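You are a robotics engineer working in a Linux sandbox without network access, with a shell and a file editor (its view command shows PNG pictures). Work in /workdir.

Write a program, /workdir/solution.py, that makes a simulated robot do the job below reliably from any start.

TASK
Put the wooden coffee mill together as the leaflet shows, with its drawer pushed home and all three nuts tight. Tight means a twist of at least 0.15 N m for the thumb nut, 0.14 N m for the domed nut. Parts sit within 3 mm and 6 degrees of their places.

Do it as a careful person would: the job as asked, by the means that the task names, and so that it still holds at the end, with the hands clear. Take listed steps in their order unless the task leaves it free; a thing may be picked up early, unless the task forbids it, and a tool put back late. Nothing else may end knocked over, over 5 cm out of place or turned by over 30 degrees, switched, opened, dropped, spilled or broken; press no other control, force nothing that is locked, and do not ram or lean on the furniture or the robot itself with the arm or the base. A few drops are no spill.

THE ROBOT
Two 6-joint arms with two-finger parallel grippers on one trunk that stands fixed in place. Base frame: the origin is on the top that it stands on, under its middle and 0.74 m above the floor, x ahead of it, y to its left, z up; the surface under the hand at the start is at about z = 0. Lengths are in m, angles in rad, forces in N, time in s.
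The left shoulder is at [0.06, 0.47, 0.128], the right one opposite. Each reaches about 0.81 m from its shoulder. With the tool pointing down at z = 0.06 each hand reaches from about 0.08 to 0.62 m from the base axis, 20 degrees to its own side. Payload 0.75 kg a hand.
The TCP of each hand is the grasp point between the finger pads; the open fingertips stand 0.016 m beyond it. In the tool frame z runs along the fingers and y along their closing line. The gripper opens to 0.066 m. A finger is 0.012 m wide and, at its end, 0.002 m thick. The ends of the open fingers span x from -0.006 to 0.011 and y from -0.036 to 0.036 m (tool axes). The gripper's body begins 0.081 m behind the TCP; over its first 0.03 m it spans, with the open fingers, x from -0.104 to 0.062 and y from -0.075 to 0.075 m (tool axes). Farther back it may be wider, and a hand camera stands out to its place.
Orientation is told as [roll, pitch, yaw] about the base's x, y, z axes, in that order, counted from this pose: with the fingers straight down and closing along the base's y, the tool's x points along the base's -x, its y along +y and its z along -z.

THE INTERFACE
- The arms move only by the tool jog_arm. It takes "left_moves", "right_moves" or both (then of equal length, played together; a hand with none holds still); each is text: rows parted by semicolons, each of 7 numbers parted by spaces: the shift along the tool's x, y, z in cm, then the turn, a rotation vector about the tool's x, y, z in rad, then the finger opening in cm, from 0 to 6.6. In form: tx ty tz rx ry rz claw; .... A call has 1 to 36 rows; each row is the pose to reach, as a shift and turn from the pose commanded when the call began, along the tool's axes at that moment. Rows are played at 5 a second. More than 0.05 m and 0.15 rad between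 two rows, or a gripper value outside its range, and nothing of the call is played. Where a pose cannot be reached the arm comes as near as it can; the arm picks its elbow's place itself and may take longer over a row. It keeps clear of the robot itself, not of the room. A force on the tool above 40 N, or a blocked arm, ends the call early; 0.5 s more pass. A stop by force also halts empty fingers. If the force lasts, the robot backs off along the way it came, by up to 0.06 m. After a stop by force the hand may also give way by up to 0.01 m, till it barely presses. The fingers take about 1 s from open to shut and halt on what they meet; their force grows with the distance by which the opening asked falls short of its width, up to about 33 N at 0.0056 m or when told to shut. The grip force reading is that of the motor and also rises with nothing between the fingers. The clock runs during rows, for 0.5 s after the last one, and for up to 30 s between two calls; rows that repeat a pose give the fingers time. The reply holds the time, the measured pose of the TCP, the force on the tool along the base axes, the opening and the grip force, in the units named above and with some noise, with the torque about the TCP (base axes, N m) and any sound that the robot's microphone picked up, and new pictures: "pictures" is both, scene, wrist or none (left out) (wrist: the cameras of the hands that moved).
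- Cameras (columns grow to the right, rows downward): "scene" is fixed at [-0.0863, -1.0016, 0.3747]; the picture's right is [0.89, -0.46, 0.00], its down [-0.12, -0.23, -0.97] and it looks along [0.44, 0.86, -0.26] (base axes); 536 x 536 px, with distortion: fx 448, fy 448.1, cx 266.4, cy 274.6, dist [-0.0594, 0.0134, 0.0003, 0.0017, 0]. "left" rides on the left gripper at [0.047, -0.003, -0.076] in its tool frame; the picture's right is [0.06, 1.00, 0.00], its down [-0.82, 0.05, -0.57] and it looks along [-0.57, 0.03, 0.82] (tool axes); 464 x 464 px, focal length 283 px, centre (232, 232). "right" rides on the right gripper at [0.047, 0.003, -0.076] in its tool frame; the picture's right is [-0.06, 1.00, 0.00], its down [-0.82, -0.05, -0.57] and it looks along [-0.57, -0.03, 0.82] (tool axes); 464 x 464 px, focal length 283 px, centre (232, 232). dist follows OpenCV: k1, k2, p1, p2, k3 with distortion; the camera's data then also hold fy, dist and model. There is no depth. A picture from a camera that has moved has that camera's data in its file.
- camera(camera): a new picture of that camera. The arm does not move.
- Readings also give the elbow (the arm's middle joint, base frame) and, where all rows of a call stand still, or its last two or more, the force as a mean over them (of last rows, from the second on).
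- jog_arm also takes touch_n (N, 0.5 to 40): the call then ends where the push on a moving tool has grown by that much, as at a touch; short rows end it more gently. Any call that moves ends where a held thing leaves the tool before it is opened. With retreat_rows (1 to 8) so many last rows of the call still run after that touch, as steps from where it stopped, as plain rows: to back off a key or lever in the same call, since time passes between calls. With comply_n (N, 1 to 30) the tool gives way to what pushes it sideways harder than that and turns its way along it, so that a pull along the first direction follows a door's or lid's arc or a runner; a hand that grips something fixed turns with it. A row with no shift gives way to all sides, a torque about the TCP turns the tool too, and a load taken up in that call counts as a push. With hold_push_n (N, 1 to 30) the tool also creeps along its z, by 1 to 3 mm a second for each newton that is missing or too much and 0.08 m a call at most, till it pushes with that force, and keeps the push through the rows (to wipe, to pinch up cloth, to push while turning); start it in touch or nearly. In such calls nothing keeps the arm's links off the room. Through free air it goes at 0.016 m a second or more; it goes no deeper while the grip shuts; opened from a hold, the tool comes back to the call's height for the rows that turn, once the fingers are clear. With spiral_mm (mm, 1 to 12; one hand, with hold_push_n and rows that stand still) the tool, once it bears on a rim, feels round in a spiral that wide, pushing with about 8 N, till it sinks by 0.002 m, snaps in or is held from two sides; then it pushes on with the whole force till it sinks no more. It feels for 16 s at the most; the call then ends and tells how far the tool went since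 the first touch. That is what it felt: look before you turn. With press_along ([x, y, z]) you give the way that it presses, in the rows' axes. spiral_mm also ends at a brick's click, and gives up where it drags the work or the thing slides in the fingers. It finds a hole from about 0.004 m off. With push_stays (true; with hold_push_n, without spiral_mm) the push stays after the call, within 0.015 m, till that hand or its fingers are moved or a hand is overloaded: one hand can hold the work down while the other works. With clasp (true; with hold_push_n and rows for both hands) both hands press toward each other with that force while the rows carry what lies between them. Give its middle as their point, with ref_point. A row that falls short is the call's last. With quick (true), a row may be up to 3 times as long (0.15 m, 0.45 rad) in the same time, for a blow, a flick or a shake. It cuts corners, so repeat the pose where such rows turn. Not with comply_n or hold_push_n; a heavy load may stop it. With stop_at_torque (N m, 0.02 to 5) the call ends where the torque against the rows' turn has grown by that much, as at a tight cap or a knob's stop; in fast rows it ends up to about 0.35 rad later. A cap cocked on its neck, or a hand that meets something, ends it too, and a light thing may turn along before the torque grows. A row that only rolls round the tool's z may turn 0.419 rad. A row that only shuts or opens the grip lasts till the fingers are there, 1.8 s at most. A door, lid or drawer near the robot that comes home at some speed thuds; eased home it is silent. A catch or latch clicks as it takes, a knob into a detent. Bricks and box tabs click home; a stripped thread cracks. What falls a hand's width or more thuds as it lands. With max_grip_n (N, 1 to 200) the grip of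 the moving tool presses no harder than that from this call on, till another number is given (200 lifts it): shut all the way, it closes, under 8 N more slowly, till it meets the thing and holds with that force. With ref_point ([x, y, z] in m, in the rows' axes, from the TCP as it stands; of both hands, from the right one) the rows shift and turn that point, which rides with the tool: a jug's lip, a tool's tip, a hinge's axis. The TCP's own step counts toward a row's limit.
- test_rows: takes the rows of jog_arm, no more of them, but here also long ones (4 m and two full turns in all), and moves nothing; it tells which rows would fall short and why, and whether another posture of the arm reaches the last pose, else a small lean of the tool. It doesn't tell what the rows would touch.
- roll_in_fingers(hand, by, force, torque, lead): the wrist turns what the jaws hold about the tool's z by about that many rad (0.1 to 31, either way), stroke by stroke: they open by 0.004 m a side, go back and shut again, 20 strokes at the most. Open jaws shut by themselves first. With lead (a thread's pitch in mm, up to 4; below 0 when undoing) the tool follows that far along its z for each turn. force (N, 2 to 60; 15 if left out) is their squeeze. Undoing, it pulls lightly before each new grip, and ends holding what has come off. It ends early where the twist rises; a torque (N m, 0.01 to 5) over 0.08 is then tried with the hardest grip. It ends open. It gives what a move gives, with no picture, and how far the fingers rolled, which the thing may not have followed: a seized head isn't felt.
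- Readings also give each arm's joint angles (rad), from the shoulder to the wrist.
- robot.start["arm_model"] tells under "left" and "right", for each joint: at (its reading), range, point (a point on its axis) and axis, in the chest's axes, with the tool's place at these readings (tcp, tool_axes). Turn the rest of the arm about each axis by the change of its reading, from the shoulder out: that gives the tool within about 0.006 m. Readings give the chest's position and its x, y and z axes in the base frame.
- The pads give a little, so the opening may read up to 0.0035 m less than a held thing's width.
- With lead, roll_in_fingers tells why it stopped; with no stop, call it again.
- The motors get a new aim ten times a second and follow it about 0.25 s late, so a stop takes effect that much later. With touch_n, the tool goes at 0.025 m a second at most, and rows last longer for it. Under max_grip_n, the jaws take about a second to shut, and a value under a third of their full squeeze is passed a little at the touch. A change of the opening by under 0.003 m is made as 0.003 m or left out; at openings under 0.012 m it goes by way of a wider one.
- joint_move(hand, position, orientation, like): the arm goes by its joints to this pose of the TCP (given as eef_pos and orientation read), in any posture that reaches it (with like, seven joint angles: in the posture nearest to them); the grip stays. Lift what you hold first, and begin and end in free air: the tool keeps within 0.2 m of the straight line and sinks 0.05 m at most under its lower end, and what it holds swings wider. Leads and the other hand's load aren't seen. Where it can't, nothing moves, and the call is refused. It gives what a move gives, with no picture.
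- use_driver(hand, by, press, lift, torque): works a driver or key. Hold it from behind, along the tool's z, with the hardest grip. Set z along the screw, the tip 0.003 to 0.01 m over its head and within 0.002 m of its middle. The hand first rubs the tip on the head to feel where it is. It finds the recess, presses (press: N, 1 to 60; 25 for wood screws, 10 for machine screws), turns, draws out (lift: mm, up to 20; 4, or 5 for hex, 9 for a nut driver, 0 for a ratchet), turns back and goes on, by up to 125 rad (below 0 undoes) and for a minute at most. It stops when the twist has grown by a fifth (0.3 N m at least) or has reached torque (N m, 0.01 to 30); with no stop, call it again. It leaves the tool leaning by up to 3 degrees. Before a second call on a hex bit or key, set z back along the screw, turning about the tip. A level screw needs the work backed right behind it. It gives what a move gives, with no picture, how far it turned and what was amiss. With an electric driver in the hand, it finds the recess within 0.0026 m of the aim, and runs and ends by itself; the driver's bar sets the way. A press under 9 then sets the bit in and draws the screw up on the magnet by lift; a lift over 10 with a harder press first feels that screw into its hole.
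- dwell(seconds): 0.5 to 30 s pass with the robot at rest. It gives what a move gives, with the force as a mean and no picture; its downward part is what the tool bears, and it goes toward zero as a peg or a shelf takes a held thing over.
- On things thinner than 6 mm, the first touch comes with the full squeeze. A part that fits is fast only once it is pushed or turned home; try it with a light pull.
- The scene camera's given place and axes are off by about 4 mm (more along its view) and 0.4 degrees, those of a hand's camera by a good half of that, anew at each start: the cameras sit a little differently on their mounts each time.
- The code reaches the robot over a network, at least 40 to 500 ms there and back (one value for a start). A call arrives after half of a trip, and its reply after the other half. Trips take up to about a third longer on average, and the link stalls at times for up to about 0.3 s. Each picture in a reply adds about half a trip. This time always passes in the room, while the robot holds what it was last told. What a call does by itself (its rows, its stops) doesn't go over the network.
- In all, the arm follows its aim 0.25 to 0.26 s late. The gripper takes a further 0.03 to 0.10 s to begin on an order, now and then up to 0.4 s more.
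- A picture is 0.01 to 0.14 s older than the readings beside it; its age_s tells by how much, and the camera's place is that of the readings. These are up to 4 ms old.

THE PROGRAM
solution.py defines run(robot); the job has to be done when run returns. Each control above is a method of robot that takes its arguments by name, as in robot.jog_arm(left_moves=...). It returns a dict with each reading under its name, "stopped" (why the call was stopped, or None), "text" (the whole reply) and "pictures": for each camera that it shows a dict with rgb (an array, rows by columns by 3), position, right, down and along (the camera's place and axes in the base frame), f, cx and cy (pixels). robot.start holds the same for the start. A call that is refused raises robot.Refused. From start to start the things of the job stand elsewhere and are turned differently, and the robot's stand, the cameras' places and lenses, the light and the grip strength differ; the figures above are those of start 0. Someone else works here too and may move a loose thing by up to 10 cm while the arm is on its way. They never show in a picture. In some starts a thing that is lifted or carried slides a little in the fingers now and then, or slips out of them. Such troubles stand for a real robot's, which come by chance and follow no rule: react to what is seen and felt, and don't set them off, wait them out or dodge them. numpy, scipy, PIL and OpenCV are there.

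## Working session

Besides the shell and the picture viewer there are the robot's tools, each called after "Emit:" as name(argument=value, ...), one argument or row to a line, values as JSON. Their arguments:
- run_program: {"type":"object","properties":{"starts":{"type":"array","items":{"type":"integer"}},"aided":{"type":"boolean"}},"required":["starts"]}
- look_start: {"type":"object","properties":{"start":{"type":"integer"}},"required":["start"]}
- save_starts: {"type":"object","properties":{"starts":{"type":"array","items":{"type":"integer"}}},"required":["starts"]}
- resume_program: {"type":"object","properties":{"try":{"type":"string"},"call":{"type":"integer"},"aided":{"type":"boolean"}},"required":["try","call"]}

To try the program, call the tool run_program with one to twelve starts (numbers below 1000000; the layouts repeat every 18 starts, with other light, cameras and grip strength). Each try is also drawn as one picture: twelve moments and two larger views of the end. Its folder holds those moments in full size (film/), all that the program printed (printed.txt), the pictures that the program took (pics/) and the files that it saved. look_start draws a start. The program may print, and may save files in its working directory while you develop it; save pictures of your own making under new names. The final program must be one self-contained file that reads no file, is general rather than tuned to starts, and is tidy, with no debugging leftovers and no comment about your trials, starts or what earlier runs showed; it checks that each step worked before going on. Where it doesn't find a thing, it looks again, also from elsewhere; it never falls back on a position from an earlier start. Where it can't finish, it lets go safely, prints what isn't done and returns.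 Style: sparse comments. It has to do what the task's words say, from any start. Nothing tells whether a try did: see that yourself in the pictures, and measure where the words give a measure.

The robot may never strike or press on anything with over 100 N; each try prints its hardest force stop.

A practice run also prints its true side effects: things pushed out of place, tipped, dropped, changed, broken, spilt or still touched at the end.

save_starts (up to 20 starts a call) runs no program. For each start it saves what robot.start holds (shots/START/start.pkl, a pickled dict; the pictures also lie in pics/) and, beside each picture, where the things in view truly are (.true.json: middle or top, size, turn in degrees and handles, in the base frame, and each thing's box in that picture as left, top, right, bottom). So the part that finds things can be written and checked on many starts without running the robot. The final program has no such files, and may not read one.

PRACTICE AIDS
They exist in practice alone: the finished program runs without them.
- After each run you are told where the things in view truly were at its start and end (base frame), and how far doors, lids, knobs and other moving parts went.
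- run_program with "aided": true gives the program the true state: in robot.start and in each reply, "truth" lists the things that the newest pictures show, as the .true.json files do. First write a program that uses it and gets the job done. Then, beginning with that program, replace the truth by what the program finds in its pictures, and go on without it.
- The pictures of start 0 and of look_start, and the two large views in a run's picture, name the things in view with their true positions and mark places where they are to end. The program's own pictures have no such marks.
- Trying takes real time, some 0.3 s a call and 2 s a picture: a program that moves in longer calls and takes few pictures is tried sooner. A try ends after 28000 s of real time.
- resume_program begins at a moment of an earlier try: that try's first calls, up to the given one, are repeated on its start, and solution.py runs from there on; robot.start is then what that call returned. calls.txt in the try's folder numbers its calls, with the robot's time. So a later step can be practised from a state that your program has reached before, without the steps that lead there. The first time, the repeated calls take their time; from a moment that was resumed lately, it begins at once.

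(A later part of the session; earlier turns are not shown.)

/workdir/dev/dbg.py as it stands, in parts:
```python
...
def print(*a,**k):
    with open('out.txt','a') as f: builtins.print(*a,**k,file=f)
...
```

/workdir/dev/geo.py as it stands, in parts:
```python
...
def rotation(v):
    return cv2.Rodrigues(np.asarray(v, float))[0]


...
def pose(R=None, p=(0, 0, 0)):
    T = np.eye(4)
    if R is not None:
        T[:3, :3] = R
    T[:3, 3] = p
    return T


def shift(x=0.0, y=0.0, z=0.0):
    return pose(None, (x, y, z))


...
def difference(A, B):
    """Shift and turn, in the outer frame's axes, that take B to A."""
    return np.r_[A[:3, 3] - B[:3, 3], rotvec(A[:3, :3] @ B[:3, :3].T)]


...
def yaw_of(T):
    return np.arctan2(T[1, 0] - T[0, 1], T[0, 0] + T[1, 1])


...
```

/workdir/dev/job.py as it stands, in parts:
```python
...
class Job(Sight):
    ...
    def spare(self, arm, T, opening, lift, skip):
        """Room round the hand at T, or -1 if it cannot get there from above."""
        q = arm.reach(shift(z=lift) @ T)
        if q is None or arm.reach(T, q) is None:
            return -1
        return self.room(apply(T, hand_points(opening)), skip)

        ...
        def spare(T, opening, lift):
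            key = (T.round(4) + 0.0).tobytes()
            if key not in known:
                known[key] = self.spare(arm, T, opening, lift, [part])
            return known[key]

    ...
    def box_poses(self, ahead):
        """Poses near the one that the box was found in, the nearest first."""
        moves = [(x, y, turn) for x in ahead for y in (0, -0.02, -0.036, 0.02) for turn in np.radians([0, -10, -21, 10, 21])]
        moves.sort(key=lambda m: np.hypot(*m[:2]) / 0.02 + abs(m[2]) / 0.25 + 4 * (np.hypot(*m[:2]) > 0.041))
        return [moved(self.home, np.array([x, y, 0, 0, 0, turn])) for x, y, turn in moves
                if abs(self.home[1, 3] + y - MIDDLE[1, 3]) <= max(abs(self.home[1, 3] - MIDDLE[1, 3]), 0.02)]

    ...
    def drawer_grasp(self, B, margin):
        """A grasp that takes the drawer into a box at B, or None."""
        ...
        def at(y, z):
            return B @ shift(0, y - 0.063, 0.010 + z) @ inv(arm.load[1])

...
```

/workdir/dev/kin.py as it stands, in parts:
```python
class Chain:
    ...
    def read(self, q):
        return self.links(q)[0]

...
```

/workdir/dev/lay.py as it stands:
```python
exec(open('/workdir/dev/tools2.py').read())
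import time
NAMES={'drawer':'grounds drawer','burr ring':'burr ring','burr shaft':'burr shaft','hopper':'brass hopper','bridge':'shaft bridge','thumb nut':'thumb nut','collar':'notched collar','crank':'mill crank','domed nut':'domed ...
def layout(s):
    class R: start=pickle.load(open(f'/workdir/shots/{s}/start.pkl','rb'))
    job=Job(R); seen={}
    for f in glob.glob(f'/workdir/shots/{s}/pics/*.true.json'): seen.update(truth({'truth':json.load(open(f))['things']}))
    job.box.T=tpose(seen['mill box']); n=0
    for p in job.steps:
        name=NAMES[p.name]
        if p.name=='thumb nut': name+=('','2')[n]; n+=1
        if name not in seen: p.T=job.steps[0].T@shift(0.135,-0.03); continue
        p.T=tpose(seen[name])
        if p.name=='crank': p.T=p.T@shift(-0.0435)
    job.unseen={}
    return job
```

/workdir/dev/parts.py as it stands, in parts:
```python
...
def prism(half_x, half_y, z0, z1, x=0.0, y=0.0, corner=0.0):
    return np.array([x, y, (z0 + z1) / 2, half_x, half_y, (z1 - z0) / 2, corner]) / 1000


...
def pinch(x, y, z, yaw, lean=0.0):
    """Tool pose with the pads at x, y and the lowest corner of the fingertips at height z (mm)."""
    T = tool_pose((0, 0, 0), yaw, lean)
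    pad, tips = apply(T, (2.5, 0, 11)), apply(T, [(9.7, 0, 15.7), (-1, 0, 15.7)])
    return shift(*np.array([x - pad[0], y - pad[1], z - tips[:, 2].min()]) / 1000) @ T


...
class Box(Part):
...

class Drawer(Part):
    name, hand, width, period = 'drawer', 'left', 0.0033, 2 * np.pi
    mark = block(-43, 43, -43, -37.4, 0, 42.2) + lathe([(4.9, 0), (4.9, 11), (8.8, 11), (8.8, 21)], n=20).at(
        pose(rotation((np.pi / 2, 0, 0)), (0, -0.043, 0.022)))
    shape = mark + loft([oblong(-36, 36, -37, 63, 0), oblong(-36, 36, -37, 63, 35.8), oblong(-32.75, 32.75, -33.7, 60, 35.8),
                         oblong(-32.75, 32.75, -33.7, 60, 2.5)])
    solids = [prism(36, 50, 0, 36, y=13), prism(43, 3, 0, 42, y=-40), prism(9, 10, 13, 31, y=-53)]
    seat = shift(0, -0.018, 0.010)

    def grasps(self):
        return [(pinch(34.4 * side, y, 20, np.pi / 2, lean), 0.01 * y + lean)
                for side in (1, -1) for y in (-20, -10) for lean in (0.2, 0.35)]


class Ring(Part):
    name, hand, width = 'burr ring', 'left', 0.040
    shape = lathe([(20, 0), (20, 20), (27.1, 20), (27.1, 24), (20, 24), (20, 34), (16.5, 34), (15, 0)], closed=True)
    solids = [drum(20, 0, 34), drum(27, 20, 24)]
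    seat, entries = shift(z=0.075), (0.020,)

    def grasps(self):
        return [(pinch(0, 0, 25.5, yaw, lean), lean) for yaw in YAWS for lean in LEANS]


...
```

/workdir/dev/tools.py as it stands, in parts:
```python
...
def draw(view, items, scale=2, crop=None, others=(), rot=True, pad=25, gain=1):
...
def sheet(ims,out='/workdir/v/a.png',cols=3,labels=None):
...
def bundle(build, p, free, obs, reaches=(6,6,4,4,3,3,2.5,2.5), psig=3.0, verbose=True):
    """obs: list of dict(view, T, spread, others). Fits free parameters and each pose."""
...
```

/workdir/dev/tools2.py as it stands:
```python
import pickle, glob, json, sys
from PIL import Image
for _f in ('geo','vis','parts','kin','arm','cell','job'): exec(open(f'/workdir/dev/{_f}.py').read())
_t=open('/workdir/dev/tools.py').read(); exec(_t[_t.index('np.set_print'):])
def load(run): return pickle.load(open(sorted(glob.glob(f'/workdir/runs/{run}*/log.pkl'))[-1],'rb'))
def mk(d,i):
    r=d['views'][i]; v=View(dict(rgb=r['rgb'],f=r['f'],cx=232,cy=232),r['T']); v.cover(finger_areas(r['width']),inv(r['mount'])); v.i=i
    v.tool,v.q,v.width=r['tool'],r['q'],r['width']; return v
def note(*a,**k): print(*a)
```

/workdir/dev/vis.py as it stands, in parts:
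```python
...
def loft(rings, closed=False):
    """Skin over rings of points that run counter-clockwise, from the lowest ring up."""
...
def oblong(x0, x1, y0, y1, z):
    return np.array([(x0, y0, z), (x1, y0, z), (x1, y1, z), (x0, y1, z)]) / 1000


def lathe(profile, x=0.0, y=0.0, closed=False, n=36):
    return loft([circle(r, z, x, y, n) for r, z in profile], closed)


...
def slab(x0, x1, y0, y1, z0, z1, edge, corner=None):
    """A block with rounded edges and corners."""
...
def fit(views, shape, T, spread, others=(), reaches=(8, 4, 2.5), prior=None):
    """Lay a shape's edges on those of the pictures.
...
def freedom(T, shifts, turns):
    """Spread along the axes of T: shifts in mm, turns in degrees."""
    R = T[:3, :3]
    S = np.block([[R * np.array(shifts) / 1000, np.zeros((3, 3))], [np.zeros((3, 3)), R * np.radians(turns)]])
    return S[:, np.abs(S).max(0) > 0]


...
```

View /workdir/v/a.png

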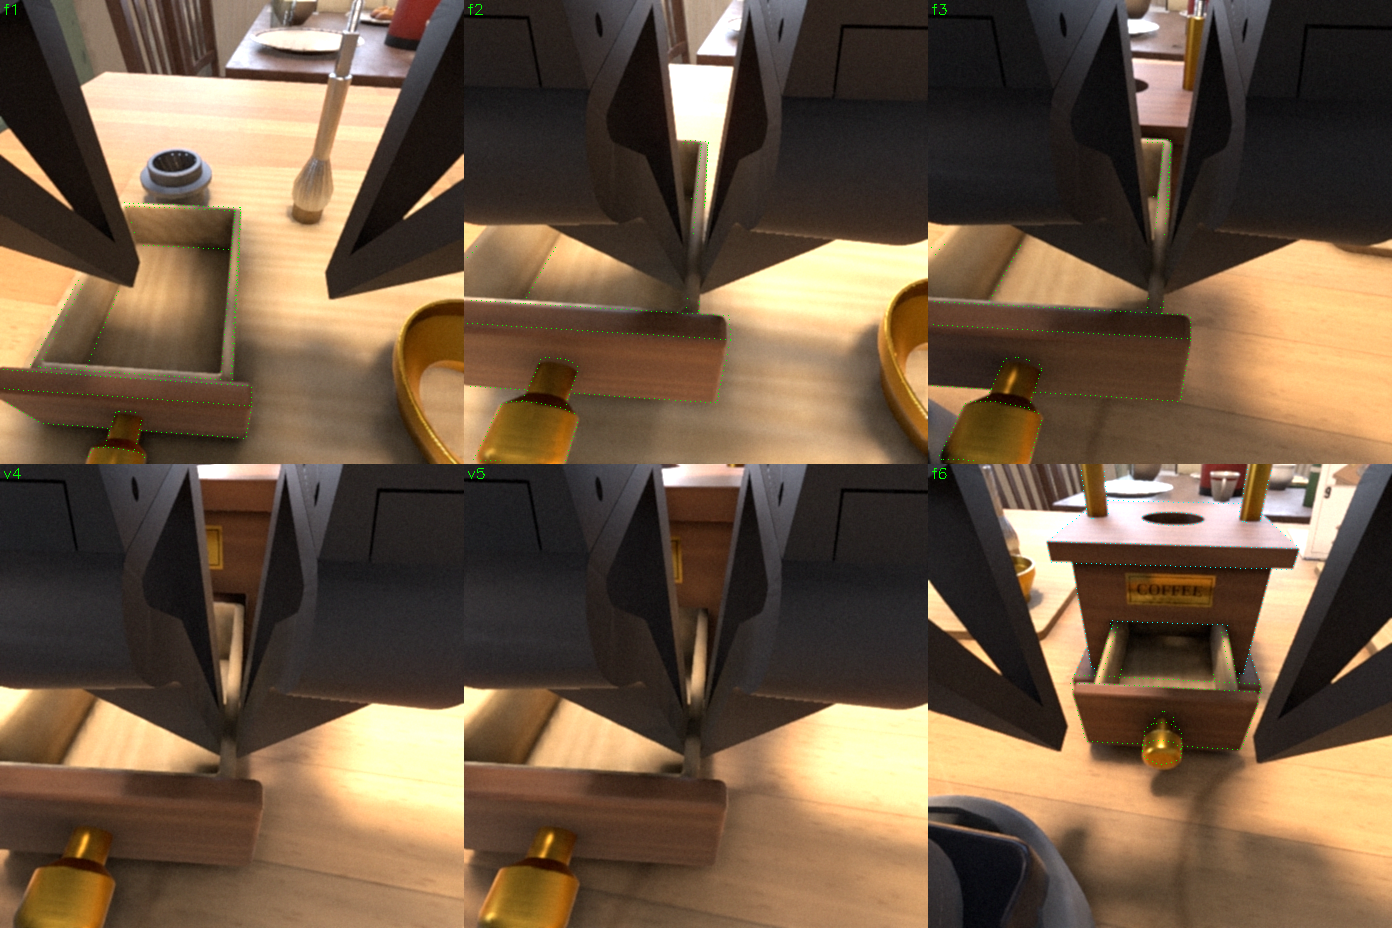

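```bash
cd /workdir; ./s 027 x3 c2 g1.5 v1:0,190,280,464 v2:0,270,280,464 v7:120,200,360,340 v2:150,110,300,300
```

```text
(no output)
```

View /workdir/v/a.png

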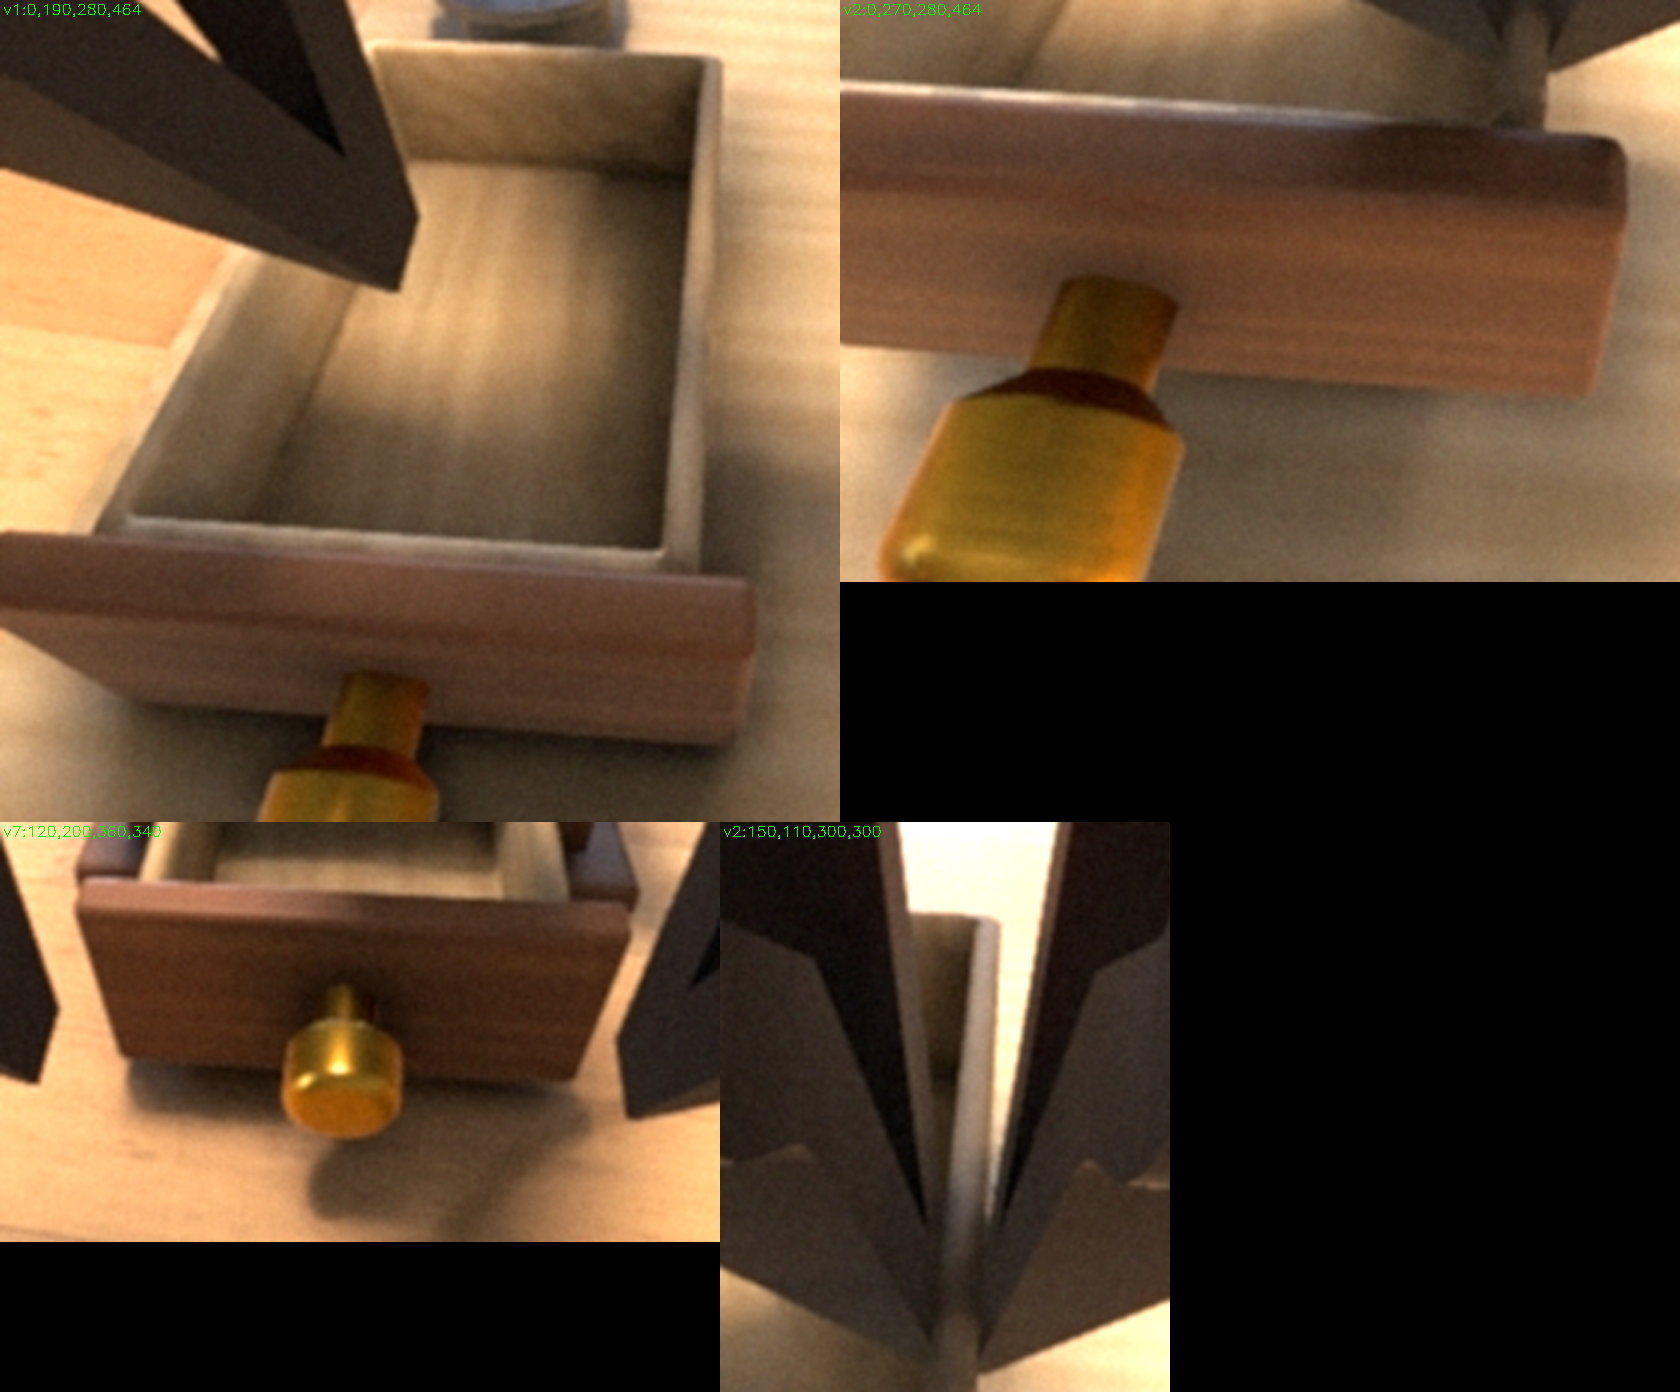

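```bash
cd /workdir; export OMP_NUM_THREADS=1; cat > dev/k2.py <<'E'
exec(open('/workdir/dev/tools2.py').read())
d=load('027'); d2=load('026')
def tray(p):
    w=p['t']; a=np.radians(np.arange(0,181,30))
    levels=[(0,0)]+[(w/2*(1-np.cos(t)),p['top']-w/2*(1-np.sin(t))) for t in a]+[(w,p['floor'])]
    return loft([oblong(-p['hw']+i,p['hw']-i,-37+i,p['rear']-i,z) for i,z in levels])
def build(p):
    knob=lathe([(p['rs'],0),(p['rs'],p['c0']),(p['rh'],p['c1']),(p['rh'],p['e']-1.5),(p['rh']-0.5,p['e']-0.5),(p['rh']-1.5,p['e'])],n=20).at(pose(rotation((np.pi/2,0,0)),(0,p['y0']/1000,p['kz']/1000)))
    return slab(-p['W'],p['W'],p['y0'],p['y1'],p['z0'],p['z1'],p['r'])+knob+tray(p)
p=dict(t=3.2,top=36,floor=2.5,hw=36,rear=63,rs=4.9,c0=9,c1=12,rh=8.8,e=21,y0=-43,y1=-37,kz=22,W=43,z0=0,z1=42.2,r=1.5)
obs=[]
for k in (1,2,3,6):
    i,items,T,tag=d['shown'][k]; v=mk(d,i); X=items[0][1]
    if k==6: X=X@pose(rotation((0.08,0,0)),(0,0,-0.001))
    obs.append(dict(view=v,T=X,spread=freedom(X,(1,1,0.5 if k==1 else 2),(0.3,0.3,1) if k==1 else (2,2,2)),others=[(Box.shape,items[1][1])] if k==6 else ()))
st=pickle.loads(d2['states']['cal']); X=st['parts'][1]['T']
for i in range(23,27): obs.append(dict(view=mk(d2,i),T=X,spread=freedom(X,(2,2,0.7),(0.3,0.3,1))))
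print([ (v['n'],v['call']) for v in d2['views'][20:]])
for _ in range(2): p=bundle(build,p,[k for k in p],obs,reaches=(6,4,3,2.5,2.5),psig=1.5)
S=build(p)
for o in obs: print('%.2f %.2f'%(fit([o['view']],Drawer.shape,o['T'],o['spread'],o.get('others',()),(3,2.5)).score,fit([o['view']],S,o['T'],o['spread'],o.get('others',()),(3,2.5)).score),difference(o['T'],o['prior'])*1000)
sheet([draw(o['view'],[(S,o['T'])],2,'auto',others=o.get('others',()),gain=1.4,pad=8) for o in obs],cols=3)
E
python3 dev/k2.py
```

```text
[('left', 45), ('left', 48), ('left', 50), ('left', 52), ('left', 54), ('left', 56), ('left', 58), ('right', 61), ('right', 72)]
t=4.19(0.08), top=35.97(0.42), floor=3.09(0.49), hw=36.32(0.12), rear=63.70(0.31), rs=4.98(0.04), c0=7.11(0.06), c1=10.07(0.06), rh=8.96(0.04), e=20.48(0.10), y0=-42.30(0.10), y1=-34.89(0.12), kz=21.26(0.45), W=43.09(0.14), z0=-0.69(0.54), z1=42.48(0.48), r=2.16(0.21) | scores [0.57 0.69 0.57 0.61 0.55 0.58 0.53 0.56]
t=4.15(0.08), top=36.16(0.42), floor=3.28(0.49), hw=36.23(0.12), rear=63.09(0.31), rs=4.98(0.04), c0=7.11(0.06), c1=10.06(0.06), rh=8.93(0.04), e=20.45(0.10), y0=-42.92(0.11), y1=-35.52(0.13), kz=20.95(0.46), W=43.08(0.14), z0=-0.63(0.54), z1=42.11(0.48), r=2.24(0.22) | scores [0.51 0.7  0.55 0.61 0.58 0.59 0.53 0.56]
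0.43 0.57 [ -0.4834   0.0726   0.4057  10.9758 -12.2769   0.2013]
0.45 0.74 [-0.5828  0.2979  0.5078 -0.9807 -9.7941 -1.7089]
0.40 0.61 [-0.941  -0.2874  0.9423  1.348  -4.4399 -4.9261]
0.58 0.69 [ 0.4091  0.065   1.2782  2.1456  3.7889 -0.8605]
0.61 0.63 [-0.4003  0.3612 -0.0599  4.0196  3.2334  2.9634]
0.59 0.64 [-0.1843  0.5984 -0.1805  2.0347  1.0028  4.0046]
0.50 0.58 [-1.2001  0.4598 -0.1862 -0.0675  3.2078 -3.4013]
0.57 0.61 [-0.9704 -0.0198 -0.2069 -0.7354  1.1421 -0.0691]
```

View /workdir/v/a.png

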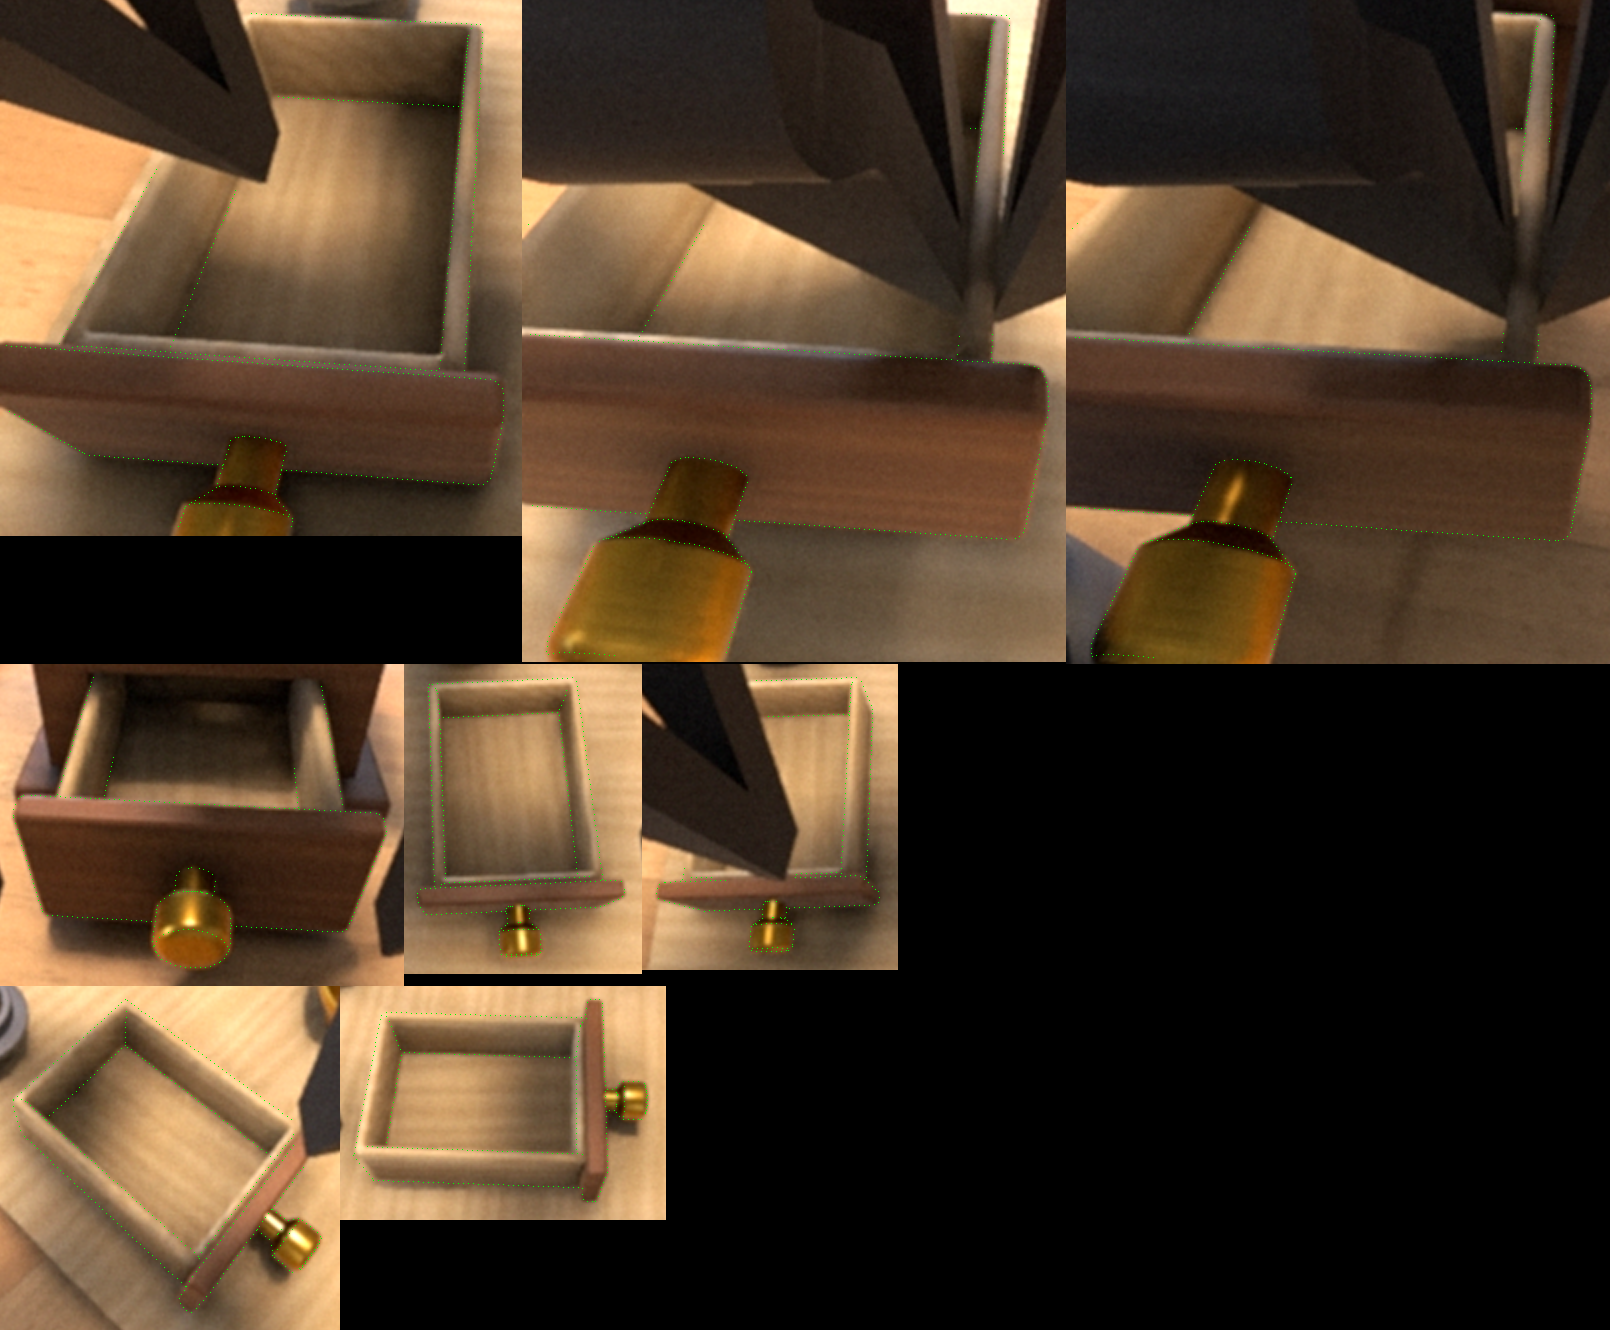

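```bash
cd /workdir; export OMP_NUM_THREADS=1; python3 - <<'E'
s=open('dev/k2.py').read()
s=s.replace("-37+i,","p['front']+i,").replace("p=dict(t=3.2,top=36,floor=2.5,hw=36,rear=63,rs=4.9,c0=9,c1=12,rh=8.8,e=21,y0=-43,y1=-37,kz=22,W=43,z0=0,z1=42.2,r=1.5)","p=dict(t=4,top=36,floor=3,hw=36,rear=63,rs=5,c0=7,c1=10,rh=9,e=20,y0=-43,y1=-36,kz=21.5,W=43,z0=0,z1=42.5,r=2,front=-35)").replace("[k for k in p]","[k for k in p if k not in ('y0','z0')]")
open('dev/k2.py','w').write(s)
E
python3 dev/k2.py
```

```text
[('left', 45), ('left', 48), ('left', 50), ('left', 52), ('left', 54), ('left', 56), ('left', 58), ('right', 61), ('right', 72)]
t=4.21(0.08), top=36.71(0.24), floor=4.26(0.28), hw=36.09(0.09), rear=62.93(0.24), rs=4.98(0.04), c0=7.03(0.06), c1=10.00(0.05), rh=9.00(0.04), e=19.30(0.07), y1=-33.40(0.12), kz=22.54(0.25), W=43.07(0.09), z1=41.94(0.36), r=2.80(0.21), front=-34.85(0.10) | scores [0.63 0.66 0.6  0.58 0.58 0.58 0.54 0.58]
t=4.21(0.08), top=36.80(0.24), floor=4.40(0.28), hw=36.08(0.09), rear=62.87(0.24), rs=4.97(0.04), c0=7.02(0.05), c1=10.00(0.05), rh=9.01(0.04), e=19.30(0.07), y1=-33.33(0.12), kz=22.61(0.25), W=43.09(0.09), z1=41.97(0.36), r=2.91(0.21), front=-34.84(0.10) | scores [0.63 0.66 0.6  0.58 0.58 0.59 0.54 0.57]
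0.42 0.68 [-0.7527 -0.277   0.4602  8.407  -5.2571  1.4678]
0.33 0.72 [ -0.4661   0.3252  -0.5057   4.3417 -17.3299  -2.9804]
0.29 0.66 [ -0.7241  -0.2761  -0.1403   6.9817 -14.2707  -5.5427]
0.58 0.66 [  0.0991   0.0736   1.1623   6.1862 -11.8973  -0.6894]
0.61 0.63 [-0.473   0.4673 -0.1441  3.4489  3.561   1.8335]
0.58 0.64 [-0.449   0.342  -0.0498  3.2882  0.3887  3.8192]
0.52 0.59 [-0.9438  0.8225 -0.3539 -1.111   0.6024 -3.1103]
0.57 0.61 [-1.1181  0.4283 -0.1009 -1.1045  2.8293 -0.7416]
```

```bash
cd /workdir; export OMP_NUM_THREADS=1; python3 - <<'E'
s=open('dev/k2.py').read()
s=s.replace("y1=-36","y1=-35").replace("('y0','z0')","('y0','z0','y1','front')")
open('dev/k2.py','w').write(s)
s=open('dev/parts.py').read()
old=s[s.index("class Drawer(Part):"):s.index("class Ring(Part):")]
new='''class Drawer(Part):
    name, hand, width, period = 'drawer', 'left', 0.004, 2 * np.pi
    mark = slab(-43, 43, -43, -35, 0, 42.3, 2.3) + lathe([(5, 0), (5, 7), (9, 10), (9, 18), (8.5, 19), (7.5, 19.5)], n=20).at(
        pose(rotation((np.pi / 2, 0, 0)), (0, -0.043, 0.0222)))
    shape = mark + loft([oblong(inset - 36, 36 - inset, inset - 35, 63 - inset, z) for inset, z in (
        (0, 0), (0, 34.4), (0.28, 35.45), (1.05, 36.22), (2.1, 36.5), (3.15, 36.22), (3.92, 35.45), (4.2, 34.4), (4.2, 4))])
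    solids = [prism(36, 50, 0, 36, y=13), prism(43, 4, 0, 42, y=-39), prism(9, 10, 13, 31, y=-53)]
    seat = shift(0, -0.020, 0.010)

    def grasps(self):
        return [(pinch(34 * side, y, 20, np.pi / 2, lean), 0.01 * y + lean)
                for side in (1, -1) for y in (-19, -10) for lean in (0.2, 0.35)]


'''
open('dev/parts.py','w').write(s.replace(old,new))
E
python3 dev/k2.py; cat > dev/k3.py <<'E'
exec(open('/workdir/dev/lay.py').read())
for s in range(18):
    job=layout(s); job.home=job.box.T; t=time.time(); arm=job.left
    B=job.box.T
    if job.drawer_grasp(B,0.007) is None:
        B=next((B for B in job.box_poses((0, 0.015, 0.028, 0.04, 0.055, 0.07, 0.085)) if job.drawer_grasp(B, 0.014) is not None),None)
    G=job.drawer_grasp(B,0.007); D=B@shift(0,-0.082-G[1,3],0.01)
    out=[]
    for lean in (0,0.1,0.22):
        out.append(job.spare(arm,D@shift(y=-0.01)@pinch(0,-68,15,np.pi/2,lean),0.004,0.035,[job.drawer,job.box]))
    out.append(job.spare(arm,D@shift(y=-0.01)@pinch(0,-48,25,np.pi/2,0.4),0.03,0.035,[job.drawer,job.box]))
    print(s, B[:2,3], np.degrees(yaw_of(B)).round(), G[:2,3], (np.array(out)*1000).round())
E
python3 dev/k3.py
```

```text
[('left', 45), ('left', 48), ('left', 50), ('left', 52), ('left', 54), ('left', 56), ('left', 58), ('right', 61), ('right', 72)]
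t=4.29(0.07), top=36.27(0.24), floor=3.92(0.28), hw=36.15(0.09), rear=63.03(0.24), rs=4.97(0.04), c0=7.06(0.05), c1=10.05(0.05), rh=9.00(0.04), e=19.35(0.06), kz=22.00(0.24), W=42.83(0.09), z1=43.70(0.33), r=2.30(0.21) | scores [0.58 0.68 0.6  0.56 0.53 0.59 0.51 0.54]
t=4.27(0.07), top=36.42(0.24), floor=4.07(0.28), hw=36.12(0.09), rear=62.94(0.24), rs=4.97(0.04), c0=7.06(0.05), c1=10.05(0.05), rh=9.00(0.04), e=19.35(0.06), kz=22.15(0.24), W=42.83(0.09), z1=43.92(0.33), r=2.40(0.21) | scores [0.58 0.68 0.6  0.57 0.53 0.59 0.51 0.54]
0.63 0.63 [-0.7152 -0.2353  0.7782  9.4885 -4.1796  1.2955]
0.71 0.70 [ -0.4478   0.2897  -0.1143   3.155  -16.2532  -2.88  ]
0.60 0.66 [ -0.7243  -0.2309   0.1994   7.994  -12.6829  -5.7492]
0.66 0.64 [  0.4791   0.0642   1.4887   6.7037 -28.6147  -1.8562]
0.60 0.59 [-0.3155  0.4585 -0.0907  2.6217  5.2799  0.7081]
0.64 0.63 [-0.1879  0.3124 -0.1933  2.483   3.0214  8.4848]
0.55 0.55 [-0.8992  0.6672 -0.2556 -1.4973 -0.2155 -1.5137]
0.61 0.59 [-0.9821  0.2422 -0.2339 -1.8512  2.3977 -1.8077]
0 [ 0.259 -0.058] -106.0 [-0.034  -0.0187] [29. 21. 11. 16.]
1 [ 0.259 -0.03 ] -102.0 [-0.034  -0.0187] [25. 17.  8. 13.]
2 [0.267 0.027] -93.0 [-0.034  -0.0187] [35. 28. 18. 23.]
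3 [ 0.233 -0.046] -118.0 [-0.034  -0.0097] [15.  7. -1.  7.]
4 [ 0.242 -0.04 ] -83.0 [ 0.034  -0.0187] [30. 24. 14. 21.]
5 [ 0.259 -0.094] -92.0 [-0.034  -0.0187] [40. 40. 40. 40.]
6 [ 0.256 -0.089] -76.0 [-0.034  -0.0187] [-1000 -1000 -1000 -1000]
7 [ 0.22  -0.016] -119.0 [-0.034  -0.0187] [ 3.  0. -4. -2.]
8 [ 0.268 -0.11 ] -84.0 [-0.034  -0.0187] [-1000 -1000 -1000 -1000]
9 [ 0.266 -0.077] -75.0 [-0.034  -0.0187] [-1000 -1000 -1000 -1000]
10 [ 0.265 -0.102] -121.0 [ 0.034  -0.0187] [40. 40. 35. 38.]
11 [ 0.271 -0.033] -71.0 [-0.034  -0.0187] [40. 40. 39. 40.]
12 [ 0.267 -0.046] -72.0 [-0.034  -0.0187] [40. 40. 39. 40.]
13 [ 0.271 -0.041] -63.0 [-0.034  -0.0187] [-1000 -1000 -1000 -1000]
14 [ 0.246 -0.061] -92.0 [ 0.034  -0.0187] [26. 20. 14. 17.]
15 [ 0.242 -0.041] -110.0 [-0.034  -0.0097] [ 9.  4. -1.  1.]
16 [ 0.259 -0.036] -116.0 [-0.034  -0.0187] [40. 37. 27. 33.]
17 [ 0.246 -0.06 ] -91.0 [ 0.034  -0.0187] [27. 22. 16. 19.]
```

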